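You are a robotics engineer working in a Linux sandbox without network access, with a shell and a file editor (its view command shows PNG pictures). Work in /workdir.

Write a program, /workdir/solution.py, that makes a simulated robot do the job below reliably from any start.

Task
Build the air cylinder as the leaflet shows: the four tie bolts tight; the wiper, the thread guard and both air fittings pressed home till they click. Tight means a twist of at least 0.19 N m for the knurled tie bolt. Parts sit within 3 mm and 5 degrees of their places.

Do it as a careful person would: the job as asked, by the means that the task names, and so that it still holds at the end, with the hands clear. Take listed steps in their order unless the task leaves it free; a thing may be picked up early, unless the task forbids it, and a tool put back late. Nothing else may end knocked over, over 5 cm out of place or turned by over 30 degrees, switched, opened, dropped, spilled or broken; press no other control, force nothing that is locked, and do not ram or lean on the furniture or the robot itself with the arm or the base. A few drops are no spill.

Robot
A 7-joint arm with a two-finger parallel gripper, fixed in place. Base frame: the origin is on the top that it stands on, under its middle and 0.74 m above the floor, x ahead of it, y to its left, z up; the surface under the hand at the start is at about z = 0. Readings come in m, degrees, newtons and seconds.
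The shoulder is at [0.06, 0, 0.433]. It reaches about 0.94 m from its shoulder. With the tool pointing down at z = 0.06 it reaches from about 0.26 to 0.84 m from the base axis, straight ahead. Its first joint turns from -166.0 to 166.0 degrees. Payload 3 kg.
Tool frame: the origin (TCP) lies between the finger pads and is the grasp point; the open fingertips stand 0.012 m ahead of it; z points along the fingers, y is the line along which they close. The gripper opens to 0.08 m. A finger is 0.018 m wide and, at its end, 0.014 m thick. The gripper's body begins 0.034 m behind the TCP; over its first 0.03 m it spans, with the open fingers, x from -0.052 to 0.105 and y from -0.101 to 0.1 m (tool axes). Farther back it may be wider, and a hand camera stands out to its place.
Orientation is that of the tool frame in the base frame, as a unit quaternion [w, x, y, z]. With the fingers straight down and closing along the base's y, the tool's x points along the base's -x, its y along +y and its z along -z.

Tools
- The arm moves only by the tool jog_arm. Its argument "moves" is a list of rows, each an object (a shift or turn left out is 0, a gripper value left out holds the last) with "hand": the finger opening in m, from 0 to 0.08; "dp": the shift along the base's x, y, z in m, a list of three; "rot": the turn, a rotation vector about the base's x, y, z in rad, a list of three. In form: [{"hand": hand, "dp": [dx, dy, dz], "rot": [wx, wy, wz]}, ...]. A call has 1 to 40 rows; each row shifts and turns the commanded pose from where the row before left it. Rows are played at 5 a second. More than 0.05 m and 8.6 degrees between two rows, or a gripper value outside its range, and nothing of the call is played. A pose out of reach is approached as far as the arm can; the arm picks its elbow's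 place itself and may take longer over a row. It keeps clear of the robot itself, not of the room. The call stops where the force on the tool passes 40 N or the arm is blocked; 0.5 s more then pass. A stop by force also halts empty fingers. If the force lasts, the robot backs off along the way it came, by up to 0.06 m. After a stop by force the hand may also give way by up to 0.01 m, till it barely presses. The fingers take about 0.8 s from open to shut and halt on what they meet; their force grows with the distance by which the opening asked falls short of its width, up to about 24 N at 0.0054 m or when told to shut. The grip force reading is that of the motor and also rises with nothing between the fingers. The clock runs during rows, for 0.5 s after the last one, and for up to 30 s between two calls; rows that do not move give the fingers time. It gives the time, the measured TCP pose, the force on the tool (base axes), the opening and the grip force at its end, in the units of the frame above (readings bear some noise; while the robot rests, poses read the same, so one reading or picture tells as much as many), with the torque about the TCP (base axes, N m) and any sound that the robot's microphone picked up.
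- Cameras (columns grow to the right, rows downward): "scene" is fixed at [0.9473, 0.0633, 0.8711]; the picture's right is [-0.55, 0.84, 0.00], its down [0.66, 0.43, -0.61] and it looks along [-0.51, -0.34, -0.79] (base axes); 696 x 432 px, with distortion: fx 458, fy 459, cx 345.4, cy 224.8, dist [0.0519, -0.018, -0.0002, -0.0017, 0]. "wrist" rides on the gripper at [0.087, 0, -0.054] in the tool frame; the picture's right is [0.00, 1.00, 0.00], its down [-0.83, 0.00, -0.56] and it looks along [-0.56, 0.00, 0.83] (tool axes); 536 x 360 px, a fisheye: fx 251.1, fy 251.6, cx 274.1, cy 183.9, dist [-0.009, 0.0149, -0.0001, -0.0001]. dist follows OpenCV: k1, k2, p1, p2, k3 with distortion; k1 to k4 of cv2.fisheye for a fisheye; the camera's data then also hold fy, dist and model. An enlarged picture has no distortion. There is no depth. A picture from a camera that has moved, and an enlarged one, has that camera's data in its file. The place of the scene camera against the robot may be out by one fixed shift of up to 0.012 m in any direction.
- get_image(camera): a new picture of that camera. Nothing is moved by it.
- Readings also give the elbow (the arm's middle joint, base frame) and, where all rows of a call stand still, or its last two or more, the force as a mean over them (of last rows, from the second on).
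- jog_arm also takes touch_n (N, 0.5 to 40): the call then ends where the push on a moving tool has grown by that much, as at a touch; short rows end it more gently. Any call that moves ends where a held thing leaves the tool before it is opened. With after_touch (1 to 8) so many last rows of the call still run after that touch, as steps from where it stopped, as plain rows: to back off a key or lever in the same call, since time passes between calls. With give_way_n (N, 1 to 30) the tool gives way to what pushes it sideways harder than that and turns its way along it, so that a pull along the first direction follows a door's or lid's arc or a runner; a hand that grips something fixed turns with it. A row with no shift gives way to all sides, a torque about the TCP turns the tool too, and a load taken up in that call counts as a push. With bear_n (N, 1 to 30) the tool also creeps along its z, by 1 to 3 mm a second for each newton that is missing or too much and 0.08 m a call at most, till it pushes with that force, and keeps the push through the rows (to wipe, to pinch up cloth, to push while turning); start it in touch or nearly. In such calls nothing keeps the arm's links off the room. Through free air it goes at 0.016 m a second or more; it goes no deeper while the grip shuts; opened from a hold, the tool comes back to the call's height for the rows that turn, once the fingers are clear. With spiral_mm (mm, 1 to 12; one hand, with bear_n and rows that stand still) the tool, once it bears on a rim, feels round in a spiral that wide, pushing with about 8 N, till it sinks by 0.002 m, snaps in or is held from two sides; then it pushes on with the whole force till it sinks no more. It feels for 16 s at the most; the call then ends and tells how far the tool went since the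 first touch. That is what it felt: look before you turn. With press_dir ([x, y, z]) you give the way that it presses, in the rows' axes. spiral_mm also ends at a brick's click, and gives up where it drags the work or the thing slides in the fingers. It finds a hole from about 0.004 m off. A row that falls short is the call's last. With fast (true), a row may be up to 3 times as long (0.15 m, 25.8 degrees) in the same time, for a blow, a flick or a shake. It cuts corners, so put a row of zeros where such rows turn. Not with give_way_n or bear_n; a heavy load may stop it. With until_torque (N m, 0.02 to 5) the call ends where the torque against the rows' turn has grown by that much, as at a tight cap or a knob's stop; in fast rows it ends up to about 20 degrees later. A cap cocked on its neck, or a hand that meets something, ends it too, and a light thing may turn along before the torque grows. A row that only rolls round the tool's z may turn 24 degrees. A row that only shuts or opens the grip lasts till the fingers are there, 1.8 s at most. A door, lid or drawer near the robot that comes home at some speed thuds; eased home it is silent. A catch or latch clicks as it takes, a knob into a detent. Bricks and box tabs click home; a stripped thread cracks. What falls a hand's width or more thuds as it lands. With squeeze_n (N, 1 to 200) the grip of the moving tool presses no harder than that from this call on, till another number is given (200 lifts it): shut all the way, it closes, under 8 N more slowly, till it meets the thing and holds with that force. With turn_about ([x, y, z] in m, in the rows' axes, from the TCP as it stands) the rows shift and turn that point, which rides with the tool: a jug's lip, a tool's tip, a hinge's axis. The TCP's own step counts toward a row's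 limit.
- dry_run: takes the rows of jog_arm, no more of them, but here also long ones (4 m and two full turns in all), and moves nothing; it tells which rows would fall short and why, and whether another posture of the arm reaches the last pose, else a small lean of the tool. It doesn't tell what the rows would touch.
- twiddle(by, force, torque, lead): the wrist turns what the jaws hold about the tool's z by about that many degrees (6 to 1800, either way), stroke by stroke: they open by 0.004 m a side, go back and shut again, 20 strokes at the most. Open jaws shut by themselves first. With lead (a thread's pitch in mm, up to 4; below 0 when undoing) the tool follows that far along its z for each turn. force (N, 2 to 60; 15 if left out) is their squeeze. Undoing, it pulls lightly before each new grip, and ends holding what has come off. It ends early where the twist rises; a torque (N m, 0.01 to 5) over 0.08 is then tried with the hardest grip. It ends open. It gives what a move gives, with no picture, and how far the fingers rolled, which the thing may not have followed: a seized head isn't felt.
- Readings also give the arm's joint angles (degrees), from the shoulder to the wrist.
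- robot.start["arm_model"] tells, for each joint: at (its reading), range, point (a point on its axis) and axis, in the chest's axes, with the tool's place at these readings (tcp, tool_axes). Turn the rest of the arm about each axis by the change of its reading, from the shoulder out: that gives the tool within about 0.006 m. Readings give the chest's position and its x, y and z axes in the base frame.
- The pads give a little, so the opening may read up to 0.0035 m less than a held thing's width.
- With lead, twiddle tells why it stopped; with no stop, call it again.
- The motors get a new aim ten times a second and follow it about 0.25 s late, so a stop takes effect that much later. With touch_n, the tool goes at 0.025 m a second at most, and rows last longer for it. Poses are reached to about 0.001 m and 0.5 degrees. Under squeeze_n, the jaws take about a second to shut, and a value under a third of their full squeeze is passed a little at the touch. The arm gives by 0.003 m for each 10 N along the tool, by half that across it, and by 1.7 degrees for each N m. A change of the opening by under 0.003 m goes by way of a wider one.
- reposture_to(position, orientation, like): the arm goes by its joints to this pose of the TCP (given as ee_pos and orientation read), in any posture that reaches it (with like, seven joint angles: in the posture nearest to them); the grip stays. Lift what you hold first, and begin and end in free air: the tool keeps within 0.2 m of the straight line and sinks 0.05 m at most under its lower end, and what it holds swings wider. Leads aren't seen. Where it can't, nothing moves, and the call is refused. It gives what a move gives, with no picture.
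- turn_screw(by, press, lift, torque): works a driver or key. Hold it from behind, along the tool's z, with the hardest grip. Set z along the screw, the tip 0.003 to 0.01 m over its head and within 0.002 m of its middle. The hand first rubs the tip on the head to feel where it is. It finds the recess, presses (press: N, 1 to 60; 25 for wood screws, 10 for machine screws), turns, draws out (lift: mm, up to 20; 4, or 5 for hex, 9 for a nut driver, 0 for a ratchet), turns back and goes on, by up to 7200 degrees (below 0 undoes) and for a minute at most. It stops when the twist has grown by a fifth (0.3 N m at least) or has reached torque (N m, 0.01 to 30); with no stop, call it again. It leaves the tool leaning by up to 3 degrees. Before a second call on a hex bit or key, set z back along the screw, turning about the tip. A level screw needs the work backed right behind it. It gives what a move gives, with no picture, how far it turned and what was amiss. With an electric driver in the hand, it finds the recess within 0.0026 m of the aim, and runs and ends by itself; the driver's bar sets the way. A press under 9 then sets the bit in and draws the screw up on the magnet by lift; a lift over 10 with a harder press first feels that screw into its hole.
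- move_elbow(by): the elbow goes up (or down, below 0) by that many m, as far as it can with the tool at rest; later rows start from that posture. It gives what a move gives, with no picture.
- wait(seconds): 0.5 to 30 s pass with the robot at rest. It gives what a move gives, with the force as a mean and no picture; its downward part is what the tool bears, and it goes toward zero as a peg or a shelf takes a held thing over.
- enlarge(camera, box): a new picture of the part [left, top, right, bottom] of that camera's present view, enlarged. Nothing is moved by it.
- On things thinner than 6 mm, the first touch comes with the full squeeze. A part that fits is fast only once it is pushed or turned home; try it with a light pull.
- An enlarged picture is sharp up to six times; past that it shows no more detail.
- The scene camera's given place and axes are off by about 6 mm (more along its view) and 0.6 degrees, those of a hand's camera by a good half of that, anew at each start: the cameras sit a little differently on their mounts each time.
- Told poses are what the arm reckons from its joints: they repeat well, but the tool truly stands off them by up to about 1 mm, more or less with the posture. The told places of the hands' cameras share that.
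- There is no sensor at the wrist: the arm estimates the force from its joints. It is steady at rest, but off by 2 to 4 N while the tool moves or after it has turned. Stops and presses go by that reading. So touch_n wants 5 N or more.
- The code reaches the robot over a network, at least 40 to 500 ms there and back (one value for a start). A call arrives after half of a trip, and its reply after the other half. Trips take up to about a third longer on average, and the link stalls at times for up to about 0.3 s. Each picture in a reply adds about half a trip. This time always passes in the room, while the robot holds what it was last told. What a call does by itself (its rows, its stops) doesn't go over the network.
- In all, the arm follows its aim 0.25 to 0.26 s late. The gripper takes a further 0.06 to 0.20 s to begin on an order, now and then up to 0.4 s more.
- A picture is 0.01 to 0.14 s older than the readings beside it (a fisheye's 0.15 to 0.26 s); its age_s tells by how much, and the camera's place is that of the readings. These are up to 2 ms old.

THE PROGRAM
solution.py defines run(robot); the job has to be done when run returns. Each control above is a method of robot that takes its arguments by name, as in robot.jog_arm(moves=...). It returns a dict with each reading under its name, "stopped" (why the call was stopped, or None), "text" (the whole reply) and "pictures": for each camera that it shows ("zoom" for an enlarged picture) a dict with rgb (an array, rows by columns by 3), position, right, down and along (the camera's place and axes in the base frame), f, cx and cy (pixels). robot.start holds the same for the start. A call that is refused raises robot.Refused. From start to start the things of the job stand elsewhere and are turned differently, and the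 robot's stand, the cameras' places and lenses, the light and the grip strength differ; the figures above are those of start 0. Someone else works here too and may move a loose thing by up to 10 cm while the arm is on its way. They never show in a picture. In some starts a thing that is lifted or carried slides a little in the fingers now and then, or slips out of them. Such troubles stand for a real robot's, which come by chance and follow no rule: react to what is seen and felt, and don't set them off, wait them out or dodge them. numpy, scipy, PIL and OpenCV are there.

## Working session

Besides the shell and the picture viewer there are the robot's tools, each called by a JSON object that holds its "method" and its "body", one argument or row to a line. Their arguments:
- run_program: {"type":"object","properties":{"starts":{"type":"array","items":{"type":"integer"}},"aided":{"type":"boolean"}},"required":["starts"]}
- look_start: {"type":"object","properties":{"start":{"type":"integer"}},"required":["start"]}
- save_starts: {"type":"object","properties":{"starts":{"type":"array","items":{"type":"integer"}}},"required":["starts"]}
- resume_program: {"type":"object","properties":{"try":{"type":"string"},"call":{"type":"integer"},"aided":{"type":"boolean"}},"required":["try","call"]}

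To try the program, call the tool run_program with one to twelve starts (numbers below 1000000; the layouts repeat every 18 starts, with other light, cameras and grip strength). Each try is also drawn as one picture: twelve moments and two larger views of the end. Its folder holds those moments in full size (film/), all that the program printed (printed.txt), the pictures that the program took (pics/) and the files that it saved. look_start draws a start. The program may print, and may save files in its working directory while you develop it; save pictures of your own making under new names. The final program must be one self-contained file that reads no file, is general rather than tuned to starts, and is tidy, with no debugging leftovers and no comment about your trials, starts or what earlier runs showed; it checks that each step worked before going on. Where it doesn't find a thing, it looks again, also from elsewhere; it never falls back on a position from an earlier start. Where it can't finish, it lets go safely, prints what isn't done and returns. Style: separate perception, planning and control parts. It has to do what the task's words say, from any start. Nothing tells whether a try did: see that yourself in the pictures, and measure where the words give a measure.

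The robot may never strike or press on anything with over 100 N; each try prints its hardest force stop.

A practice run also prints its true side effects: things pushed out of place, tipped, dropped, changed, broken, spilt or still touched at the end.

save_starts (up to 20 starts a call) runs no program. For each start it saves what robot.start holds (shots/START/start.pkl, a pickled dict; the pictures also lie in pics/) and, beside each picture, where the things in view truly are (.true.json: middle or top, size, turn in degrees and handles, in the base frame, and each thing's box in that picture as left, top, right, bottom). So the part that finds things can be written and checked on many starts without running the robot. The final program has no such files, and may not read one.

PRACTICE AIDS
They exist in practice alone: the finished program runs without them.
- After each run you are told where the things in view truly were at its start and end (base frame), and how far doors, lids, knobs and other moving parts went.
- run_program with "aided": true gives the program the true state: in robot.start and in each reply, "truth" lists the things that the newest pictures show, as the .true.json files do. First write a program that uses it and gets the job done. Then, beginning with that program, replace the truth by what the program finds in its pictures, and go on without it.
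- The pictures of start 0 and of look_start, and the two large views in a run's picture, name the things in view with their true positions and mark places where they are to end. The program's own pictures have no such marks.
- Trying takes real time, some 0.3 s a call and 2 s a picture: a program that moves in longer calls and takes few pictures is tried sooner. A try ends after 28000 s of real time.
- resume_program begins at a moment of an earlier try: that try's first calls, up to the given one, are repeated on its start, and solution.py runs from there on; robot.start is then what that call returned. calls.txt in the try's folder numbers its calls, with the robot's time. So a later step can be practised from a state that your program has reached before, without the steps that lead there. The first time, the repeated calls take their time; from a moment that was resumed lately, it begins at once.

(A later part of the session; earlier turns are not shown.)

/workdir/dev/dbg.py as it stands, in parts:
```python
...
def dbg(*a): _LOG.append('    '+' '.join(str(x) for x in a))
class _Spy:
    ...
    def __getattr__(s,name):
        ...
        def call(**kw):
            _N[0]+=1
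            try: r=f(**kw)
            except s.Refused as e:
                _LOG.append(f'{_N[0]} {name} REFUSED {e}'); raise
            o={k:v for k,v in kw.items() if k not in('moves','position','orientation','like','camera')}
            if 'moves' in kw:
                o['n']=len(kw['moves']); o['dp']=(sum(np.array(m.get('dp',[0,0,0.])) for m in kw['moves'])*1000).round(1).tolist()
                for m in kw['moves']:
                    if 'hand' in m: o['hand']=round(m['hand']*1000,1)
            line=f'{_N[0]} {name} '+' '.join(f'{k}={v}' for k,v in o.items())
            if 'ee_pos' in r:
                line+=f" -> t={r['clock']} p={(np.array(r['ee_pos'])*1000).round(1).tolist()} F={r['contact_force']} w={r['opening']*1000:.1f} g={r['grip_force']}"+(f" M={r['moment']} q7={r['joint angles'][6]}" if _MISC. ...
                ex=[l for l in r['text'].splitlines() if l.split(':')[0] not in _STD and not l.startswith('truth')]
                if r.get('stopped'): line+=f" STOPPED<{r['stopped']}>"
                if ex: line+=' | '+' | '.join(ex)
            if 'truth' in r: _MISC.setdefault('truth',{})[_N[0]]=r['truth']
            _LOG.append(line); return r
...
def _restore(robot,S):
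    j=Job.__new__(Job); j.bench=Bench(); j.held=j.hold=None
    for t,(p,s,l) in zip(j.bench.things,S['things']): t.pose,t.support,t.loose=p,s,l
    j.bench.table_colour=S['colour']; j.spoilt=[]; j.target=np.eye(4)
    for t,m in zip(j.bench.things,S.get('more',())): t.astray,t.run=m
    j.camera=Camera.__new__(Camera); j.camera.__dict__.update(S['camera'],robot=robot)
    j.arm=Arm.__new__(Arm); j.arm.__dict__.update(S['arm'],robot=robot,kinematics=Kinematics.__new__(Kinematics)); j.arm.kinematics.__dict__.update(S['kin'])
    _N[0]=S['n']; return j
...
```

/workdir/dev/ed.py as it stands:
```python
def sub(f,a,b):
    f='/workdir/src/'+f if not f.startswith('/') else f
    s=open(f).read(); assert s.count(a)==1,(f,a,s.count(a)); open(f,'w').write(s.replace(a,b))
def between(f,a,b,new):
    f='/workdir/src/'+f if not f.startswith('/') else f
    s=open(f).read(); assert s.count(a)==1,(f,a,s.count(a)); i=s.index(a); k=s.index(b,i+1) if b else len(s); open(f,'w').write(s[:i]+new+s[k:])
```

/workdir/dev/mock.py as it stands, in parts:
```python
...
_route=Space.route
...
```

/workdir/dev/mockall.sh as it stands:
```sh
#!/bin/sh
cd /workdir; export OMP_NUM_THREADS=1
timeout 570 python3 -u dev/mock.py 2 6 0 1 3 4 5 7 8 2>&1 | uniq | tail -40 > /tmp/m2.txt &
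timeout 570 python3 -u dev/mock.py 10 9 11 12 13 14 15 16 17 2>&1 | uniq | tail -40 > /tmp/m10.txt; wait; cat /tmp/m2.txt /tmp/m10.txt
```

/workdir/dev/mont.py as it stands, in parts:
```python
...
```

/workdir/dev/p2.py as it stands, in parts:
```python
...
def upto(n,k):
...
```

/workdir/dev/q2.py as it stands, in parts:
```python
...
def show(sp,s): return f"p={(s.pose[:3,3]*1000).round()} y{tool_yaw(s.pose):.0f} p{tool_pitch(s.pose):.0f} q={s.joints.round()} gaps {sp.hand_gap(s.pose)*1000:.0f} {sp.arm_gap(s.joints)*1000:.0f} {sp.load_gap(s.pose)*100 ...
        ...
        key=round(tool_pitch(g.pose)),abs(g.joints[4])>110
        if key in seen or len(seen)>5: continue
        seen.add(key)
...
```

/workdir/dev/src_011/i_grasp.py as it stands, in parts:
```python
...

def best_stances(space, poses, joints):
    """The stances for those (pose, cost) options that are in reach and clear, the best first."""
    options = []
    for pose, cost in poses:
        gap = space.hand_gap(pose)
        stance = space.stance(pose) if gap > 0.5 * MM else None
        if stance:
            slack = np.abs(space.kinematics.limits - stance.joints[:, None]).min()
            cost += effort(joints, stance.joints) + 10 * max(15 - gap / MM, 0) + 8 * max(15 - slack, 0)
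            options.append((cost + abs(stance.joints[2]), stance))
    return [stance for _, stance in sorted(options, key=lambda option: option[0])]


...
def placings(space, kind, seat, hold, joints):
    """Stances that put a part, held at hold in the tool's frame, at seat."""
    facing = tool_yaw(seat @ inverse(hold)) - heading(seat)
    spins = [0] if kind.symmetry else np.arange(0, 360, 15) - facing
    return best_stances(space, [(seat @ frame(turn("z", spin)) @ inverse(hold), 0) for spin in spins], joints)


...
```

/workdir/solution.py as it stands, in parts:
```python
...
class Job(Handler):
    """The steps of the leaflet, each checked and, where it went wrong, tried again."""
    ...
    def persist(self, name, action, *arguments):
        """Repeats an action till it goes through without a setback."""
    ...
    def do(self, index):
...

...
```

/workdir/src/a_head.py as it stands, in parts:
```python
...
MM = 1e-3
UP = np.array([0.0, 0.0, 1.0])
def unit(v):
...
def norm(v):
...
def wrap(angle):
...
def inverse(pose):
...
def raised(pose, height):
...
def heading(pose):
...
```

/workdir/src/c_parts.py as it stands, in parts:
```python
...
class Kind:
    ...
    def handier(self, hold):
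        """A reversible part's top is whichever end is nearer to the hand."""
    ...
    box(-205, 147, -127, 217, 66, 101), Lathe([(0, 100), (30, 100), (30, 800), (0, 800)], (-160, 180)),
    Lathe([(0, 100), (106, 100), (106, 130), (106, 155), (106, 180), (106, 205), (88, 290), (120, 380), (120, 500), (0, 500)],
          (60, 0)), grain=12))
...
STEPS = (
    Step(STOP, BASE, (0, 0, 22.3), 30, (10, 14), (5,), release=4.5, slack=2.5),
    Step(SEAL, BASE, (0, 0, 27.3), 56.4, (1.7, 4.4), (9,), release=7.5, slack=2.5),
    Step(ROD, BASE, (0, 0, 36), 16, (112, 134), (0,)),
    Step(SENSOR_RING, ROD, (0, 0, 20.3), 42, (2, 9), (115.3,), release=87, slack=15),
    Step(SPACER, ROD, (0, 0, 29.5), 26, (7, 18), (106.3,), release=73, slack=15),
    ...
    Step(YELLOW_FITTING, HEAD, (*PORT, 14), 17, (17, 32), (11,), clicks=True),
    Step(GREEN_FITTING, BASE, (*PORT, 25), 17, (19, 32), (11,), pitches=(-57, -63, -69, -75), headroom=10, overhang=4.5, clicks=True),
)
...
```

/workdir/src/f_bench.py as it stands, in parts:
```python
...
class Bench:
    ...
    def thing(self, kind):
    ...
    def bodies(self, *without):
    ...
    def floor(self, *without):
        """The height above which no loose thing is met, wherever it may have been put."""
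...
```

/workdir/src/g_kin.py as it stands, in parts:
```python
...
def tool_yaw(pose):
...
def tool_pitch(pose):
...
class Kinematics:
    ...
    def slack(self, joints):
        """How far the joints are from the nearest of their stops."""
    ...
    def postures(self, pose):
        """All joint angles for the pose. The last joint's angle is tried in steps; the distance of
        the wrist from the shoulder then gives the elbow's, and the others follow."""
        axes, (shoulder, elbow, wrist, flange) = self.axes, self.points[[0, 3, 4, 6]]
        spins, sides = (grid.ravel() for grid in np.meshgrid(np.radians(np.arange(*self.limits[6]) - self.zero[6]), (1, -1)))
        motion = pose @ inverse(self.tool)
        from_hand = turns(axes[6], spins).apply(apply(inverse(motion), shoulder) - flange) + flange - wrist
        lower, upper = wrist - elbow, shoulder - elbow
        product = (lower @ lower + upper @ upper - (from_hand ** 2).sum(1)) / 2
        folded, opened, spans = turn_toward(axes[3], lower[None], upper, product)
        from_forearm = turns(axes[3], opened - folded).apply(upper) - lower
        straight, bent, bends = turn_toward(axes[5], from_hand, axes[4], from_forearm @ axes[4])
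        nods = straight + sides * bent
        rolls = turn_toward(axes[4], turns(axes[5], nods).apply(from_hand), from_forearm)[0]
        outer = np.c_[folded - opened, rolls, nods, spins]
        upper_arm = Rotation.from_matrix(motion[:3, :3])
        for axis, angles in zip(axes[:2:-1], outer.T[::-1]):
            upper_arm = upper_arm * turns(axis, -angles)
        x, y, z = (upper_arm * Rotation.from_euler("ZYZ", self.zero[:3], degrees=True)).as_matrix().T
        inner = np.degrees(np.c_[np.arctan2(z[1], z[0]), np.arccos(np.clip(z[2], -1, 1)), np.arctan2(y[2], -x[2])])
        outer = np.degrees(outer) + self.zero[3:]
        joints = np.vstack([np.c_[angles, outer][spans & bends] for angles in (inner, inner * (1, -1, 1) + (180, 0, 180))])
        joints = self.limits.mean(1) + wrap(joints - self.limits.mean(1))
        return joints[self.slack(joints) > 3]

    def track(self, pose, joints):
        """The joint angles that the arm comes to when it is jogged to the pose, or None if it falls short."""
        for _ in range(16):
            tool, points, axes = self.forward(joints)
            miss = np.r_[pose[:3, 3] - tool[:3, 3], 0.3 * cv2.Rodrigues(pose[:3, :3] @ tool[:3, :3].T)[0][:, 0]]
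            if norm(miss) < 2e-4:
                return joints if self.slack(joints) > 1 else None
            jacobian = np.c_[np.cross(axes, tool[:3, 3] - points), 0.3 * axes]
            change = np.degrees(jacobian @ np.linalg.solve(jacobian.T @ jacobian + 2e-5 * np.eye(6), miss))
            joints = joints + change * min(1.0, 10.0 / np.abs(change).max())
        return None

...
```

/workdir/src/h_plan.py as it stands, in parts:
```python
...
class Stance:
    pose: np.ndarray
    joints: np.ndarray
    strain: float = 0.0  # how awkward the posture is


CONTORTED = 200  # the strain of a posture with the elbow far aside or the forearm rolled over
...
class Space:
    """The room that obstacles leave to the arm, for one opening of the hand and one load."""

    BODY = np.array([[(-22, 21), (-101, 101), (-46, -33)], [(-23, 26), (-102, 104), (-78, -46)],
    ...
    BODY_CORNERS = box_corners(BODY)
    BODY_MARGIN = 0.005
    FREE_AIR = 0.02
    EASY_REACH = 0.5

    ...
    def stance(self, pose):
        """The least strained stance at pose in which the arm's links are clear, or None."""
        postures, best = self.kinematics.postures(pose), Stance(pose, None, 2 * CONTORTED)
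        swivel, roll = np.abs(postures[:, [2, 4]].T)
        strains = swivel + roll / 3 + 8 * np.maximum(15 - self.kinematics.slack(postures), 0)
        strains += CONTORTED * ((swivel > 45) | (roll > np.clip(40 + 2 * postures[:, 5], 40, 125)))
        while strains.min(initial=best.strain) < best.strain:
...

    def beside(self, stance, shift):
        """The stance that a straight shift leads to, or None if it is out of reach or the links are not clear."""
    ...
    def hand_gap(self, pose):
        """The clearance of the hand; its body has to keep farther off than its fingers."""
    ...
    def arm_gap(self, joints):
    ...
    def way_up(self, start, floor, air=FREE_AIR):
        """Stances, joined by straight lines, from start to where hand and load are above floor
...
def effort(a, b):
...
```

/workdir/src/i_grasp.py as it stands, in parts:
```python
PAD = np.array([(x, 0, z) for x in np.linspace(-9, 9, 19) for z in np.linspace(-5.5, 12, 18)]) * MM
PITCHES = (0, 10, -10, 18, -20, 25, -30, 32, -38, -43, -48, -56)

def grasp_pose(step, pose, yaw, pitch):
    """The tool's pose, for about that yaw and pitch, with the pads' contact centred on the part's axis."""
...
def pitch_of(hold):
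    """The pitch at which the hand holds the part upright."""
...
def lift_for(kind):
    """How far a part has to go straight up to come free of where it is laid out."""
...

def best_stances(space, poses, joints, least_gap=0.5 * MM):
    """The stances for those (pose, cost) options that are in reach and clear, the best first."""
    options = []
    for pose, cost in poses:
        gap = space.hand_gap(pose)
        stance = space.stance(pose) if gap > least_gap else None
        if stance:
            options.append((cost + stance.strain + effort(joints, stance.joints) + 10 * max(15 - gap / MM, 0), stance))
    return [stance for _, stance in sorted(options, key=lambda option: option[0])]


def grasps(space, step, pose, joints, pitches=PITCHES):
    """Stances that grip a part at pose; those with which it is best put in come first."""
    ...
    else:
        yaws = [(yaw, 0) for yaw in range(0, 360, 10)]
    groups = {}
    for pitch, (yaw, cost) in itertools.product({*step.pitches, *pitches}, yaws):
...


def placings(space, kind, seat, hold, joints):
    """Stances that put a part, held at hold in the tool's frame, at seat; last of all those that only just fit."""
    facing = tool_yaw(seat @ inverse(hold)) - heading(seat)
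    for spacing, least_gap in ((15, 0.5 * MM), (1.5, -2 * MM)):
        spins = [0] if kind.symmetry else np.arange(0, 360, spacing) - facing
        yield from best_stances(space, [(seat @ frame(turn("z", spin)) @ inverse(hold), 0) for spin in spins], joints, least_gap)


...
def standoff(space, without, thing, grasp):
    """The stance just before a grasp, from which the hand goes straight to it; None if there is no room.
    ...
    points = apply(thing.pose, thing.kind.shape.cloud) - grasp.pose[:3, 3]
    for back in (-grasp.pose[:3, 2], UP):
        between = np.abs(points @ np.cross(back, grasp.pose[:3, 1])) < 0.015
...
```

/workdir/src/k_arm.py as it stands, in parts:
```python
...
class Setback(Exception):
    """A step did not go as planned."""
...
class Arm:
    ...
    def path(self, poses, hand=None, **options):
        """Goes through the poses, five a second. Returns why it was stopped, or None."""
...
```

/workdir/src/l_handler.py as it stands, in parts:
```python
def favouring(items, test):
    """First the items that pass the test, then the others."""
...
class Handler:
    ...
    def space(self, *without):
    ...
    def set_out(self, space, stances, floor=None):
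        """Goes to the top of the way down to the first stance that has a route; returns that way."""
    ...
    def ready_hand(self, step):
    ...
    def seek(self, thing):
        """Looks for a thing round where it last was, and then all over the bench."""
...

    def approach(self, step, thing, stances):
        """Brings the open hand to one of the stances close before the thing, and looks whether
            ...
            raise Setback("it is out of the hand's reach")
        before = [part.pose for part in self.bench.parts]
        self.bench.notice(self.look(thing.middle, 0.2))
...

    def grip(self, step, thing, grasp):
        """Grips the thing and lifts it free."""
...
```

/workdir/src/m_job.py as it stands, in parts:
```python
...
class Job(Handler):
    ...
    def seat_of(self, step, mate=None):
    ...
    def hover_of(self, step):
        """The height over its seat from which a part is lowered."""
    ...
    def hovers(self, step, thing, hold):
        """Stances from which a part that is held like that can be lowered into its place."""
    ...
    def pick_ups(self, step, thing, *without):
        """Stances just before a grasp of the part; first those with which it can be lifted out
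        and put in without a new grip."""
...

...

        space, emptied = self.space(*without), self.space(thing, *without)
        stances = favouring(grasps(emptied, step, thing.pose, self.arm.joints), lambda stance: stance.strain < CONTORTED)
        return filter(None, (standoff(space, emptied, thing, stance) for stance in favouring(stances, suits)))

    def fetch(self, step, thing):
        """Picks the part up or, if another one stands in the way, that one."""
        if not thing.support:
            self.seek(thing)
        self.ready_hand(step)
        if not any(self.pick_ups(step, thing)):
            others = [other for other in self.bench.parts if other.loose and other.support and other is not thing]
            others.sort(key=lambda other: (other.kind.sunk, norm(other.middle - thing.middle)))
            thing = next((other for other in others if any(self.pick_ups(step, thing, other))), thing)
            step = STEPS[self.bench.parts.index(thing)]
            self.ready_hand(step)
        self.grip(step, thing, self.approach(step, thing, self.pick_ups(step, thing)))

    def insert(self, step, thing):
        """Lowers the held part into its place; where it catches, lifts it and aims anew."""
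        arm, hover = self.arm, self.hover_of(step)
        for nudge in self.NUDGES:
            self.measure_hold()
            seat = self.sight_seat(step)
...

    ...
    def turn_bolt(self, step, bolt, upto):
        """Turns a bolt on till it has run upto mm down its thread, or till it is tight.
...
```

```bash
cd /workdir/dev; cat > q5.py <<'E'
from q2 import *
import mock
def route(s,a,g,f,air):
    r=mock._route(s,a,g,f,air)
    if r: print(len(r[0]),len(r[1]),len(r[2]),air,show(s,r[2][-1]),round(r[2][-1].strain),'top',(r[2][0].pose[:3,3]*1000).round(),r[2][0].joints.round())
    return r
Space.route=route
for n in map(int,sys.argv[1:]):
    r,j,st,th=upto(n,12); r.step=st; print(n)
    for k in range(8,12): j.turn_bolt(STEPS[k],j.bench.parts[k],5)
E
python3 q5.py 17 2 7 6 2>&1 | tail -30
```

```text
17
1 0 1 0.02 p=[431. -84. 209.] y80 p-0 q=[-12.   0.  -1. 160.  -0.  20. -93.] gaps 22 354 1000 low 197 2 top [431. -84. 209.] [-12.   0.  -1. 160.  -0.  20. -93.]
2 0 2 0.02 p=[432.  13. 209.] y100 p-0 q=[  2.  -1.   0. 161.  -0.  20. -98.] gaps 22 33 1000 low 197 13 top [432.  13. 218.] [  2.  -3.   0. 161.  -0.  21. -98.]
Traceback (most recent call last):
  File "/workdir/dev/q5.py", line 10, in <module>
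    for k in range(8,12): j.turn_bolt(STEPS[k],j.bench.parts[k],5)
                          ~~~~~~~~~~~^^^^^^^^^^^^^^^^^^^^^^^^^^^^^
  File "/workdir/src/m_job.py", line 184, in turn_bolt
    raise Setback("a bolt is out of the hand's reach")
lib.Setback: a bolt is out of the hand's reach
```

```bash
cd /workdir && cat > /tmp/e1.py <<'E'
import sys; sys.path.insert(0,'/workdir/dev')
from ed import *
sub('c_parts.py','(88, 290), (120, 380), (120, 500), (0, 500)]','(88, 290), (88, 350), (75, 420), (0, 420)]')
E
python3 /tmp/e1.py; cd dev; python3 q5.py 17 2 7 6 2>&1 | tail -30
```

```text
17
1 0 1 0.02 p=[431. -84. 209.] y80 p-0 q=[-12.   0.  -1. 160.  -0.  20. -93.] gaps 22 354 1000 low 197 2 top [431. -84. 209.] [-12.   0.  -1. 160.  -0.  20. -93.]
2 0 2 0.02 p=[432.  13. 209.] y100 p-0 q=[  2.  -1.   0. 161.  -0.  20. -98.] gaps 22 354 1000 low 197 13 top [432.  13. 218.] [  2.  -3.   0. 161.  -0.  21. -98.]
2 0 2 0.02 p=[383. -35. 209.] y170 p-0 q=[  -8.   -7.    2.  170.    1.   18. -177.] gaps 22 354 1000 low 197 79 top [383. -35. 218.] [  -8.   -9.    2.  170.    1.   20. -177.]
2 0 2 0.02 p=[479. -36. 209.] y170 p-0 q=[  -5.    5.   -0.  152.    0.   22. -175.] gaps 22 354 1000 low 197 0 top [479. -36. 218.] [  -5.    4.   -0.  153.    0.   24. -175.]
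2
1 0 1 0.02 p=[314. 246. 209.] y-40 p-0 q=[ 45.  -3.  -0. 165.  -0.  19.  84.] gaps 22 354 1000 low 197 39 top [314. 246. 209.] [ 45.  -3.  -0. 165.  -0.  19.  84.]
2 0 2 0.02 p=[246. 314. 209.] y-40 p-0 q=[ 61.  -2.  -1. 163.  -0.  19.  99.] gaps 22 354 1000 low 197 24 top [246. 314. 218.] [ 61.  -4.  -1. 163.  -0.  21. 100.]
2 1 2 0.02 p=[246. 246. 209.] y-140 p-0 q=[ 22.  15.  37. 142. 160. -28.  35.] gaps 22 354 1000 low 197 323 top [246. 246. 218.] [ 20.  14.  38. 141. 162. -29.  33.]
2 0 2 0.02 p=[314. 314. 209.] y40 p-0 q=[ 51.   3.  -0. 156.   0.  21.  11.] gaps 22 354 1000 low 197 0 top [314. 314. 298.] [ 51. -12.  -0. 154.  -0.  38.  11.]
7
1 0 1 0.02 p=[364. 246. 209.] y-40 p-0 q=[ 39.   2.  -0. 158.  -0.  21.  79.] gaps 22 354 1000 low 197 0 top [364. 246. 209.] [ 39.   2.  -0. 158.  -0.  21.  79.]
2 0 2 0.02 p=[296. 314. 209.] y-40 p-0 q=[ 53.   2.  -0. 158.  -0.  21.  93.] gaps 22 354 1000 low 197 0 top [296. 314. 218.] [ 53.   0.  -0. 158.  -0.  22.  93.]
2 0 2 0.02 p=[296. 246. 209.] y40 p-0 q=[ 47.  -5.  -1. 167.  -0.  18.   6.] gaps 22 354 1000 low 197 56 top [296. 246. 218.] [ 47.  -7.  -1. 167.  -0.  20.   6.]
2 0 2 0.02 p=[364. 314. 209.] y40 p-0 q=[ 46.   7.   0. 149.  -0.  23.   6.] gaps 22 354 1000 low 197 0 top [364. 314. 218.] [ 46.   6.   0. 150.  -0.  25.   6.]
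6
1 0 1 0.02 p=[364. 146. 209.] y-40 p-0 q=[ 23.  -6.   2. 167.   1.  18.  65.] gaps 22 354 1000 low 197 63 top [364. 146. 209.] [ 23.  -6.   2. 167.   1.  18.  65.]
2 0 2 0.02 p=[296. 214. 209.] y-40 p-0 q=[ 45.  -8.  -3. 171.  -2.  18.  83.] gaps 22 354 1000 low 197 89 top [296. 214. 218.] [ 45. -11.  -3. 171.  -2.  20.  83.]
2 0 2 0.02 p=[296. 146. 209.] y-130 p-0 q=[ -7.  12.  44. 147. 160. -25.   5.] gaps 22 354 1000 low 197 306 top [312. 134. 218.] [-12.  11.  45. 146. 162. -27.  -1.]
2 0 1 0.006 p=[364. 214. 209.] y40 p-0 q=[ 36.  -1.  -0. 161.  -0.  20.  -5.] gaps 22 354 1000 low 197 13 top [364. 214. 209.] [ 36.  -1.  -0. 161.  -0.  20.  -5.]
```

```bash
cd /workdir && cat > /tmp/e1.py <<'E'
import sys; sys.path.insert(0,'/workdir/dev')
from ed import *
sub('g_kin.py','self.slack(joints) > 3]','self.slack(joints) > 1.5]')
sub('g_kin.py','self.slack(joints) > 1 else','self.slack(joints) > 0.3 else')
sub('/workdir/dev/dbg.py','''+(f" M={r['moment']} q7={r['joint angles'][6]}" if _MISC.get('M') else '')''','''+(f" M={r['moment']}" if _MISC.get('M') else '')+(f" q={np.round(r['joint angles']).astype(int).tolist()}" if name in('reposture_to','twiddle') else '')''')
sub('/workdir/dev/dbg.py','j.spoilt=[];','j.spoilt=[]; j.tightened=False;')
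E
python3 /tmp/e1.py; dev/mockall.sh
```

```text
cylinder head: there is no way to put it down
  FAIL cylinder head there is no way to put it down
2 0 0 0 0 0 0 -52 10v 0! 0 0 0 0 10 0 0 -56 calls 312 cpu 177
6 0 0 0 0 0 0 -52 0 0 0 -10 0 -10ff!!vv 0 0 -10 -69 calls 315 cpu 100
0 0 0 0 0 0 0 -52 0 0 0 0 0 0 0 -10 0 -56 calls 313 cpu 29
1 0 0 18 18 0 0 -52 0 0 0 0 0 0 0 0 0 -56 calls 312 cpu 25
3 0 0 10 0 0 0 -52 0 0 0 0 0 0 0 0 0 -57 calls 314 cpu 28
rod wiper: it is out of the hand's reach
  FAIL rod wiper it is out of the hand's reach
4 0 0 0 0 0 -10 -52 0 0 0 0 0 0  0 0 -63 calls 297 cpu 48
5 0! 0 0 0 0vv 0 -52 25 0 0 0 0 0 0 -10 0 -56 calls 320 cpu 38
7 0 0 0 0 0 0 -52 10v! 0 0 0 0 0 0 0 0 -56 calls 315 cpu 34
ARM GAP cylinder head -2 [ 159.  -33. -156.  164. -108.   13.  113.]
ARM GAP cylinder head -4 [ 155.  -43. -154.  160. -117.   20.  119.]
ARM GAP cylinder head -6 [ 155.  -41. -154.  161. -116.   19.  118.]
8 0 0 18 0 0 0 -52 -10 0 0 0 0 18v 10 0 0 -57 calls 317 cpu 34
10 0 0 0 18 0 0 -52 0 0 0 0 0 -43 0 0 0 -57f calls 314 cpu 36
9 0 0 18 0 10 0 -52 -10v! 0 0 0 0 0 0 0 0 -57 calls 316 cpu 41
11 10 0 0 0 0 0 -52 -10 0 0 0 0 0 10vv 0 0 -56 calls 316 cpu 38
12 0 0 0 0 0 0 -52 0 0 0 0 0 0v!v 0vv 10 0 -56 calls 317 cpu 61
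13 0 0 0 0 0 18 -52 0 0 0 0 0 25v 0 0 0 -63 calls 314 cpu 37
14 0 0 0 0 0 0 -52 0 0 0 0 0 10! 0 0 0 -56 calls 314 cpu 30
yellow end stop: another part had to be put out of the way
15 0/25 0 0 0 0 0 -52 0 0 0 0 0 0 0 0 0 -57 calls 328 cpu 38
16 0 0 0 0 10 0 -52 0vv 0 0 0 0 18 0 0 0 -57 calls 319 cpu 33
17 0 0 0 0 0 -20 -52 0 0 0 0 0 18 10 0 0 -57 calls 313 cpu 25
```

```bash
cd /workdir && cat > /tmp/e1.py <<'E'
import sys; sys.path.insert(0,'/workdir/dev')
from ed import *
between('i_grasp.py','    groups = {}','def placings','''    options = []
    for pitch, (yaw, cost) in itertools.product({*step.pitches, *pitches}, yaws):
        tool = grasp_pose(step, pose, yaw, pitch)
        misfits = wrap(pitch_of(step.kind.handier(inverse(tool) @ pose)) - np.array(step.pitches))
        options.append((tool, cost + min(7 * np.abs(misfits) + 25 * np.arange(len(misfits)))))
    return best_stances(space, options, joints)


''')
sub('h_plan.py','8 * np.maximum(15 - self.kinematics.slack(postures), 0)','np.maximum(15 - self.kinematics.slack(postures), 0) ** 2')
sub('h_plan.py','Stance(pose, None, 2 * CONTORTED)','Stance(pose, None, 2.2 * CONTORTED)')
sub('h_plan.py','strains = swivel + roll / 3','strains = swivel * (1 + swivel / 90) + roll / 3')
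between('m_job.py','        space, emptied = self.space(*without)','    def insert(','''        space, emptied = self.space(*without), self.space(thing, *without)
        for grasp in favouring(grasps(emptied, step, thing.pose, self.arm.joints), suits):
            stance = standoff(space, emptied, thing, grasp)
            if stance and space.way_up(stance, self.bench.floor()):
                yield stance

    def fetch(self, step, thing):
        """Picks the part up or, if another one stands in the way, that one."""
        if not thing.support:
            self.seek(thing)
        self.ready_hand(step)
        way = self.set_out(self.space(), self.pick_ups(step, thing))
        if way:
            return self.grip(step, thing, self.approach(step, thing, way))
        others = [other for other in self.bench.parts if other.loose and other.support and other is not thing]
        for other in sorted(others, key=lambda other: norm(other.middle - thing.middle) + other.kind.sunk):
            if any(self.pick_ups(step, thing, other)):
                return self.fetch(STEPS[self.bench.parts.index(other)], other)
        thing.support = 0.0
        raise Setback("it is out of the hand's reach")

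''')
between('l_handler.py','    def approach(','        before = [part','''    def approach(self, step, thing, way):
        """Looks whether anything has been moved, and then follows the way down to close before
        the thing. Returns the pose at which to grip."""
''')
E
python3 /tmp/e1.py; dev/mockall.sh
```

```text
cylinder head: it needs a new grip
2 0 0 0 0 0 0 -52 32/0 0 0 0 0 0 10 0 0 -56 calls 330 cpu 70
6 0 0 0 0 0 0 -52 0 0 0 -10 0 -10ff!v!vvv 0 0 -10 -43v calls 318 cpu 120
0 0 0 0 0 0 0 -52 0 0 0 0 0 0 0 -10 0 -57 calls 313 cpu 56
1 0 0 18 18 0 0 -52 0 0 0 0 0 0 0 0 0 -57 calls 312 cpu 51
3 0 0 10 0 0 0 -52 0 0 0 0 0 0 0 0 0 -57 calls 314 cpu 53
rod wiper: it is out of the hand's reach
  FAIL rod wiper it is out of the hand's reach
4 0 0 0 0 0 -10 -43 0 0 0 0 0 0  0 0 -48 calls 298 cpu 69
5 -10 0 0 0 -10 0 -52 32 0 0 0 0 0 0 -10 0 -57 calls 315 cpu 60
7 0 0 0 0 0 0 -52 -20 0 0 0 0 0 0 0 0 -57 calls 313 cpu 68
10 0 0 0 18 0 0 -52 0 0 0 0 0 -48 0 0 0 -57f calls 315 cpu 62
9 0 0 18 0 10 0 -52 -20 0 0 0 0 0 0 0 0 -57 calls 312 cpu 53
11 10 0 0 -10 0 0 -52 -20 0 0 0 0 0 10vv 0 0 -48 calls 316 cpu 57
12 0 0 0 0 0 -10 -52 0 0 0 0 0 -10 -10 18 0 -57 calls 311 cpu 54
13 0 0 0 0 0 18f -52 0 0 0 0 0 32 0 0 0 -48 calls 314 cpu 56
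14 0 0 0 0 0 0 -52 0 0 0 0 0 18v 0 0 0 -57 calls 314 cpu 51
yellow end stop: another part had to be put out of the way
15 0/25 0 0 0 0 0 -52 0 0 0 0 0 0 0 0 0 -57 calls 328 cpu 61
16 0 0 0 0 10 0 -52 -10 0 0 0 0 18 0 0 0 -57 calls 317 cpu 55
17 0 0 0 0 0 -20 -52 0 0 0 0 0 32 10 0 0 -57 calls 314 cpu 56
```

```bash
cd /workdir && cat > /tmp/e1.py <<'E'
import sys; sys.path.insert(0,'/workdir/dev')
from ed import *
sub('h_plan.py','# how awkward the posture is','# how awkward and cramped it is')
between('i_grasp.py','''    options = []
    for pose, cost in poses''','def grasps','''    stances = []
    for pose, cost in poses:
        gap = space.hand_gap(pose)
        stance = space.stance(pose) if gap > least_gap else None
        if stance:
            stance.strain += cost + max(15 - gap / MM, 0) ** 2
            stances.append(stance)
    return sorted(stances, key=lambda stance: stance.strain + effort(joints, stance.joints) / 2)


''')
between('m_job.py','''        """Stances just before a grasp of''','    def fetch(','''        """Stances just before a grasp of the part; first those with which it is best taken and put in."""
        space, emptied = self.space(*without), self.space(thing, *without)
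        strains = {}

        def hold_of(grasp):
            return step.kind.handier(inverse(grasp.pose) @ thing.pose)

        def whole_strain(grasp):
            key = round(pitch_of(hold_of(grasp))), round(tool_yaw(grasp.pose)) * bool(step.kind.symmetry)
            if key not in strains:
                strains[key] = next((hover.strain for hover in self.hovers(step, thing, hold_of(grasp))), 5 * CONTORTED)
            return grasp.strain + effort(self.arm.joints, grasp.joints) / 2 + strains[key]

        for grasp in sorted(grasps(emptied, step, thing.pose, self.arm.joints), key=whole_strain):
            laden = Space(self.arm.kinematics, self.bench.bodies(thing, *without), step.width * MM, (step.kind.shape, hold_of(grasp)))
            before, after = standoff(space, emptied, thing, grasp), laden.beside(grasp, lift_for(step.kind) * UP)
            if before and after and space.way_up(before, self.bench.floor()) and laden.way_up(after, self.bench.floor(thing)):
                yield before

''')
E
python3 /tmp/e1.py; cd dev; sed -i 's/if key in seen or len(seen)>5/if key in seen or len(seen)>7/' q2.py; python3 q2.py 4:13 2:7
```

```text
== 4 rod wiper [0.191  0.0075 0.    ] 0.13117118587902668 floor 0.086 0.086
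p=[192.   8.  19.] y-170 p25 q=[ 62.  48. -22. 160.  95.  30. 112.] gaps 1 11 1000 low 4 | so False in None out True
      hov p=[332. 380. 218.] y180 p25 q=[  51.   16.   -2.  131.   24.   53. -149.] gaps 18 376 14 low 200 True
== 2 cylinder head [0.2221 0.0692 0.    ] 0.17627488635336253 floor 0.175 0.175
p=[224.  69.  46.] y-15 p-38 q=[ 18.  33.   0. 160.  45.  28. -14.] gaps 12 35 1000 low 31 | so True in True out True
      hov p=[278. 279. 245.] y-135 p-38 q=[ -71.   28.  106.  166. -136.   23.  -64.] gaps 34 329 14 low 199 True
p=[224.  69.  46.] y-15 p-30 q=[ 26.  32.  -1. 162.  63.  22. -25.] gaps 7 187 1000 low 31 | so True in True out True
      hov None None
p=[224.  68.  46.] y-30 p-43 q=[ 11.  34.  -0. 158.  52.  35. -14.] gaps 10 22 1000 low 31 | so True in True out True
      hov p=[278. 279. 245.] y-150 p-43 q=[  55.  -11.   -4.  165. -135.   21.  -28.] gaps 32 364 14 low 200 True
p=[223.  69.  44.] y165 p10 q=[ 37.  35.  -0. 157. 127.  10. 104.] gaps 14 177 1000 low 31 | so True in False out False
      hov p=[279. 280. 244.] y45 p10 q=[ 83. -14. -39. 169. -35.  15.  32.] gaps 45 366 14 low 200 True
p=[224.  70.  46.] y-150 p32 q=[  21.   31.    0.  164.  -16.   17. -172.] gaps 15 206 1000 low 31 | so True in True out True
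      hov p=[280. 278. 245.] y90 p32 q=[-61.  23.  79. 169. -70.  -8.  -3.] gaps 37 7 14 low 199 True
p=[223.  70.  45.] y-150 p18 q=[ 85.  42. -29. 161.  94.  28. 111.] gaps 11 17 1000 low 31 | so False in None out False
      hov p=[280. 279. 245.] y90 p18 q=[-70.  29.  99. 168. -58.  15.  -6.] gaps 43 32 14 low 200 True
p=[222.  69.  43.] y180 p-0 q=[ -12.   37.   14.  158. -149.   16.  -30.] gaps 8 17 1000 low 31 | so True in True out True
      hov p=[280. 280. 243.] y60 p-0 q=[ 52. -10.   0. 164.   0.  26.  -8.] gaps 45 387 14 low 200 True
p=[224.  70.  46.] y-150 p25 q=[ -11.   35.   15.  162.  -69.   21. -135.] gaps 12 12 1000 low 31 | so True in True out True
      hov p=[280. 278. 245.] y90 p25 q=[  -7.    6.   34.  154. -117.  -21.   56.] gaps 41 324 14 low 200 True
```

```bash
cd /workdir/dev; cat > q5.py <<'E'
from q2 import *
r,j,st,th=upto(4,13); j.ready_hand(st); sp=j.space(th); k=j.arm.kinematics
print([(t.kind.name,(t.pose[:2,3]*1000).round(),round(heading(t.pose))) for t in j.bench.things if t.pose is not None and norm(t.pose[:2,3]-th.pose[:2,3])<.3])
so=Space(k,[j.bench.things[0].body],j.arm.opening)
for p in (0,10,18,25,32,-20,-30,-38,-43,-56):
    print(p,' '.join('%d:%d/%d%s'%(y,sp.hand_gap(g)*1000,so.hand_gap(g)*1000,'*%d'%sp.stance(g).strain if sp.stance(g) else '+' if len(k.postures(g)) else '') for y in range(-40,41,10) for g in [grasp_pose(st,th.pose,y+180*(p>=0),p)]))
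E
python3 q5.py
```

```text
[("robot's stand", array([0., 0.]), 0), ('bolt block', array([437., 108.]), 98), ('rod wiper', array([191.,   7.]), 0), ('yellow air fitting', array([414.,  44.]), 0), ('green air fitting', array([398., 163.]), 0)]
0 -40:-27/-27+ -30:-30/-30+ -20:-28/-28+ -10:-25/-25+ 0:-24/-24+ 10:-24/-24+ 20:-26/-26+ 30:-29/-29+ 40:-28/-28+
10 -40:-19/-19+ -30:-13/-13+ -20:-11/-11+ -10:-10/-10+ 0:-10/-10+ 10:-10/-10+ 20:-11/-11+ 30:-13/-13+ 40:-20/-20+
18 -40:-18/-18*254 -30:-8/-8*240 -20:-6/-6*239 -10:-8/-8*217 0:-6/-6*239 10:-7/-7*240 20:-8/-8*241 30:-8/-8*245 40:-17/-17*249
25 -40:-12/-12*246 -30:-7/-7*250 -20:-2/-2*254 -10:0/0*258 0:1/1*250 10:0/0*151 20:0/0*112 30:-6/-6*252 40:-12/-12*242
32 -40:-10/-10*252 -30:-3/-3*259 -20:0/0*99 -10:0/0*91 0:0/0*88 10:0/0*91 20:0/0*107 30:-4/-4*169 40:-8/-8*125
-20 -40:-16/-16*106 -30:-10/-10*104 -20:-13/-13*106 -10:-11/-11*103 0:-11/-11*116 10:-13/-13*236 20:-10/-10*237 30:-13/-13*240 40:-17/-17*244
-30 -40:-15/-15*44 -30:-14/-14*34 -20:-15/-15*32 -10:-14/-14*36 0:-14/-14*44 10:-14/-14*56 20:-14/-14*68 30:-16/-16*87 40:-17/-17*253
-38 -40:-13/-13*22 -30:-16/-16*19 -20:-14/-14*17 -10:-16/-16*17 0:-14/-14*18 10:-15/-15*19 20:-16/-16*25 30:-14/-14*34 40:-16/-16*63
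-43 -40:-7/-7*18 -30:-10/-10*15 -20:-12/-12*11 -10:-11/-11*6 0:-12/-12*2 10:-12/-12*3 20:-11/-11*8 30:-12/-12*12 40:-8/-8*21
-56 -40:-5/-5*11 -30:-5/-5*8 -20:-5/-5*6 -10:-5/-5*3 0:-5/-5*1 10:-5/-5*1 20:-5/-5*4 30:-5/-5*6 40:-6/-6*9
```

View /workdir/shots/4/pics/000_scene.png

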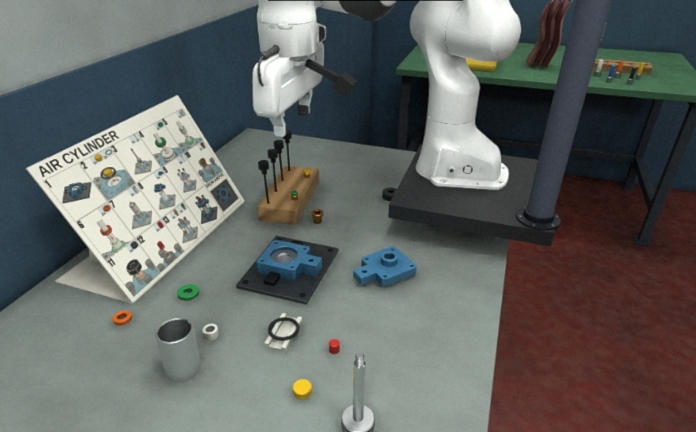

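```bash
cd /workdir && cat > /tmp/e1.py <<'E'
import sys; sys.path.insert(0,'/workdir/dev')
from ed import *
sub('h_plan.py','BODY_MARGIN = 0.005','BODY_MARGIN = 0.003')
sub('i_grasp.py','25, -30, 32,','25, 29, -30, 32,')
sub('i_grasp.py','def best_stances(space, poses, joints, least_gap=0.5 * MM):','def best_stances(space, poses, joints):')
sub('i_grasp.py','if gap > least_gap else None','if gap > 0.3 * MM else None')
sub('i_grasp.py','for spacing, least_gap in ((15, 0.5 * MM), (1.5, -2 * MM)):','for spacing in (15, 1.5):')
sub('i_grasp.py',' for spin in spins], joints, least_gap)',' for spin in spins], joints)')
sub('i_grasp.py','max(15 - gap / MM, 0) ** 2','max(16 - gap / MM, 0) ** 2')
sub('i_grasp.py','for back in (-grasp.pose[:3, 2], UP):','for back in (-grasp.pose[:3, 2], UP, unit(-grasp.pose[:3, 2] * (1, 1, 0.45))):')
E
python3 /tmp/e1.py; cat > dev/mockall.sh <<'E'
#!/bin/sh
cd /workdir; export OMP_NUM_THREADS=1
echo ${@:-6 2 4 0 1 3 5 7 8 9 10 11 12 13 14 15 16 17} | tr ' ' '\n' | xargs -P2 -I@ sh -c 'timeout 400 python3 -u dev/mock.py @ 2>&1 | uniq | tail -12'
E
dev/mockall.sh 6 2 4 8 13 11 12 5 10 14
```

```text
2 0 0 0 0 0 0 -52 -48 0 0 -10 0 0 10 0 0 -57 calls 317 cpu 120
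6 0 0 10 -10 -10 -10 -56 -10vv 0 0 18v! 0 18ff!v!v 0 10 0 -43 calls 318 cpu 192
4 0 0 0 0 0 18 -56 0 0 0 0 0 0 25v 0 0 -63 calls 315 cpu 106
8 0 0 18 0 0 0 -56 -30 0 0 0 0 25vv 10 0 0 -57 calls 320 cpu 110
13 0 0 0 0 0 18 -56 0 0 0 0 0 32 0 0 0 -56 calls 314 cpu 108
11 10 0 0 -10 0 0 -56 -20 0 0 0 0 0 10vv 0 0 -48 calls 315 cpu 103
12 0 0 0 0 0 -10 -56 0 0 0 0 0 -10 -10 18 0 -57 calls 316 cpu 111
5 -10 0 0 0 -10 0 -56 -48 0 0 -10 0 0 0 -10 0 -57 calls 315 cpu 112
10 0 0 0 18 0 0 -56 0 0 0 0 0 -43 0 0 0 -57f calls 315 cpu 115
Still running in the background as job /tmp/bash_jobs.1000/f9bc3c9dd569 (pid 5488).
```

```bash
cd /workdir/dev; cat > q6.py <<'E'
from q2 import *
for a in sys.argv[1:]:
    n,k=map(int,a.split(':')); r,j,st,th=upto(n,k); j.ready_hand(st); sp=j.space(th); seen=set(); print('==',a)
    for g in grasps(sp,st,th.pose,j.arm.joints):
        p=round(tool_pitch(g.pose))
        if p in seen or abs(p-st.pitches[0])>20: continue
        seen.add(p); hold=inverse(g.pose)@th.pose; h=next(j.hovers(st,th,hold),None); s2=Space(j.arm.kinematics,j.bench.bodies(th),st.width*MM+.006)
        print(p,'pick',round(g.strain),round(sp.hand_gap(g.pose)*1000),g.joints.round(),'| place',*([round(h.strain),round(tool_yaw(h.pose)),round(s2.hand_gap(raised(h.pose,-j.hover_of(st)))*1000),round(s2.hand_gap(h.pose)*1000),round(s2.arm_gap(h.joints)*1000),h.joints.round()] if h else []))
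E
python3 q6.py 6:16 11:16 13:16 0:16 0:6
```

```text
== 6:16
-57 pick 132 6 [-30.  36.  -1. 149. 122.  60.  -5.] | place
-56 pick 139 6 [-31.  37.  -1. 143.  98.  57.   0.] | place
-48 pick 156 6 [-15.  44.   0. 118.   4.  66.   2.] | place
-63 pick 155 6 [-40.  40.   3. 141.  93.  61.  -2.] | place
-69 pick 173 7 [-33.  44.  -6. 139.  94.  73.  -3.] | place
-43 pick 194 7 [ -5.  40.  -1. 125. -20.  57.  -8.] | place 462 180 1 5 27 [  58.   26.   -1.  163. -130.   48.   10.]
-38 pick 221 7 [-14.  38.   0. 127.   4.  53.   2.] | place
-75 pick 239 7 [-70.  53.  21. 150. 125.  70. -28.] | place
== 11:16
-48 pick 157 6 [ 11.  46.  -0. 112.   9.  69.   4.] | place 169 180 5 5 221 [  72.   29.   -2.  152. -111.   47.    1.]
-43 pick 182 7 [ 11.  43.  -0. 117.   9.  63.   4.] | place 253 180 1 5 229 [  67.   28.   -1.  152. -113.   42.   -1.]
-38 pick 212 7 [ 14.  41.  -0. 121.   3.  57.   1.] | place
-56 pick 209 3 [ 14.  48.  14. 115. -46.  76.  -6.] | place 115 150 6 9 201 [ 74.  35.   1. 142. -73.  58.  -4.]
-57 pick 226 2 [ 14.  49.  14. 114. -46.  77.  -6.] | place 106 135 6 7 196 [ 72.  37.   1. 136. -58.  61.  -6.]
-63 pick 240 4 [-23.  42.  15. 146. 125.  58. -12.] | place 100 135 6 10 181 [ 76.  40.   0. 133. -56.  67.  -6.]
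-69 pick 250 4 [-11.  43.   3. 146. 124.  72.  -9.] | place 98 135 6 11 164 [ 79.  43.  -1. 130. -54.  72.  -6.]
-75 pick 296 3 [-10.  47.  -0. 145. 122.  81. -10.] | place 95 150 7 9 152 [ 81.  45.   1. 133. -67.  76.  -1.]
== 13:16
-57 pick 137 6 [  44.   36.    0.  158. -123.   64.   14.] | place 103 135 6 7 193 [ 82.  39.   1. 130. -49.  64.  -9.]
-56 pick 148 6 [  45.   36.   -1.  158. -124.   62.   14.] | place 111 150 6 11 197 [ 83.  37.   1. 136. -63.  60.  -8.]
-48 pick 159 6 [ 19.  38.   0. 132.  -1.  58.   0.] | place 167 -180 5 5 218 [ 77.  30.   3. 147. -99.  49.  -3.]
-43 pick 190 6 [ 19.  36.   0. 136.  -1.  52.   0.] | place 250 -180 1 5 225 [  79.   29.   -2.  148. -100.   41.   -5.]
-38 pick 224 7 [ 18.  33.  -0. 140.   7.  45.   1.] | place
-63 pick 237 5 [-22.  42.   9. 158. 125.  68. -22.] | place 97 135 6 10 177 [ 84.  42.   0. 127. -47.  70.  -9.]
== 0:16
-48 pick 158 6 [-64.  45.  -0. 115.  -4.  68.  -2.] | place 166 90 5 5 208 [ -26.   34.    0.  136. -107.   45.  -12.]
-57 pick 161 5 [ -50.   37.    1.  147. -121.   59.    3.] | place 105 45 6 7 182 [-20.  44.   1. 119. -57.  66. -17.]
-56 pick 166 5 [ -49.   36.    0.  147. -121.   58.    3.] | place 115 60 6 11 187 [-21.  41.   1. 126. -72.  60. -15.]
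-63 pick 185 5 [ -44.   40.   -1.  146. -117.   65.    6.] | place 101 45 6 10 166 [-16.  47.  -1. 116. -55.  71. -17.]
-43 pick 191 6 [-65.  42.  -0. 119.  -4.  62.  -2.] | place 252 90 1 5 214 [ -30.   33.    2.  136. -107.   40.  -15.]
-69 pick 191 6 [ -34.   44.   -8.  148. -124.   70.   13.] | place 98 45 6 11 150 [-16.  50.  -0. 112. -56.  78. -16.]
-38 pick 224 7 [-67.  40.   0. 124.   2.  55.   1.] | place
-75 pick 259 4 [ -41.   47.   -0.  147. -123.   82.   12.] | place 95 60 7 14 136 [-13.  50.   0. 117. -70.  79. -12.]
== 0:6
-52 pick 14 13 [-45.  65.  -1.  71. -19.  93. -18.] | place 106 0 6 61 386 [-30.  30.  -1. 102. -24.  95. -23.]
-48 pick 32 15 [-48.  64.  -1.  72. -13.  91. -13.] | place 153 0 4 57 394 [-32.  27.  -1. 105. -23.  91. -23.]
-56 pick 43 13 [-46.  69.   1.  65. -21.  99. -18.] | place 69 0 8 64 376 [-30.  32.  -1.  99. -25.  99. -23.]
-43 pick 62 15 [-52.  61.  -0.  76.  -2.  86.  -2.] | place 230 0 2 57 404 [-34.  24.   1. 109. -22.  86. -24.]
-60 pick 74 12 [-45.  73.   0.  57. -22. 106. -19.] | place 56 -45 8 67 397 [-44.  42.   1.  83.   2. 115.   2.]
-38 pick 96 22 [-52.  57.  -0.  83.  -1.  78.  -2.] | place
```

```bash
cd /workdir/dev; cat > q5.py <<'E'
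from q2 import *
import lib
lib.CONTORTED=200
r,j,st,th=upto(6,16); k=j.arm.kinematics; sp=Space(k,j.bench.bodies(th),.023); seat=j.seat_of(st)
for p,ys in ((-45,range(170,196,5)),(-48,range(170,196,5)),(-52,range(160,196,5)),(-57,range(110,186,10)),(-63,range(104,130,4)),(-69,range(100,116,2)),(-75,range(96,112,2))):
    o=[]
    for y in ys:
        g=grasp_pose(st,raised(seat,.001),y,p); s=sp.stance(g); Q=k.postures(g)
        o.append('%d:%.0f/%s'%(y,sp.hand_gap(g)*1000,'%d,%d'%(s.strain,s.joints[4]) if s else '(%d)'%max([sp.arm_gap(q)*1000 for q in Q],default=-99)))
    print(p,*o)
E
python3 q5.py
```

```text
-45 170:-1/39,-118 175:1/43,-123 180:2/247,-129 185:1/290,-134 190:-1/(-3) 195:-5/(-14)
-48 170:-3/39,-115 175:-2/42,-121 180:-0/249,-126 185:-2/297,-132 190:-4/(-6) 195:-4/(-17)
-52 160:-12/37,-100 165:-11/36,-106 170:-10/37,-112 175:-10/40,-117 180:-9/55,-123 185:-10/(2) 190:-11/(-10) 195:-10/(-23)
-57 110:-6/16,-48 120:-16/19,-57 130:-14/23,-66 140:-15/26,-76 150:-15/35,-84 160:-20/58,-98 170:-20/69,-108 180:-19/68,-116
-63 104:-3/14,-41 108:-3/15,-43 112:-7/15,-47 116:-13/17,-51 120:-18/19,-54 124:-22/20,-56 128:-22/21,-61
-69 100:-4/12,-36 102:-3/12,-37 104:-2/13,-38 106:-1/14,-40 108:-3/14,-42 110:-6/15,-43 112:-8/15,-45 114:-10/15,-46
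-75 96:-6/11,-31 98:-5/11,-34 100:-4/11,-35 102:-3/12,-36 104:-2/13,-37 106:-1/13,-39 108:-3/13,-40 110:-6/14,-41
```

```bash
cd /workdir && cat > /tmp/e1.py <<'E'
import sys; sys.path.insert(0,'/workdir/dev')
from ed import *
sub('c_parts.py','pitches=(-57, -63, -69, -75)','pitches=(-57, -63, -69, -45)')
sub('h_plan.py','40, 125)','40, 135)')
sub('i_grasp.py','for spacing in (15, 1.5):','for spacing in (15, 3):')
E
python3 /tmp/e1.py; cat > dev/x_one.py <<'E'

def _run(robot):
    j=Job(robot); j.persist("looking round", j.prepare); j.do(0); j.do(1)
E
dev/mk.sh && cat dev/x_one.py >> solution.py
```

```text
built
```

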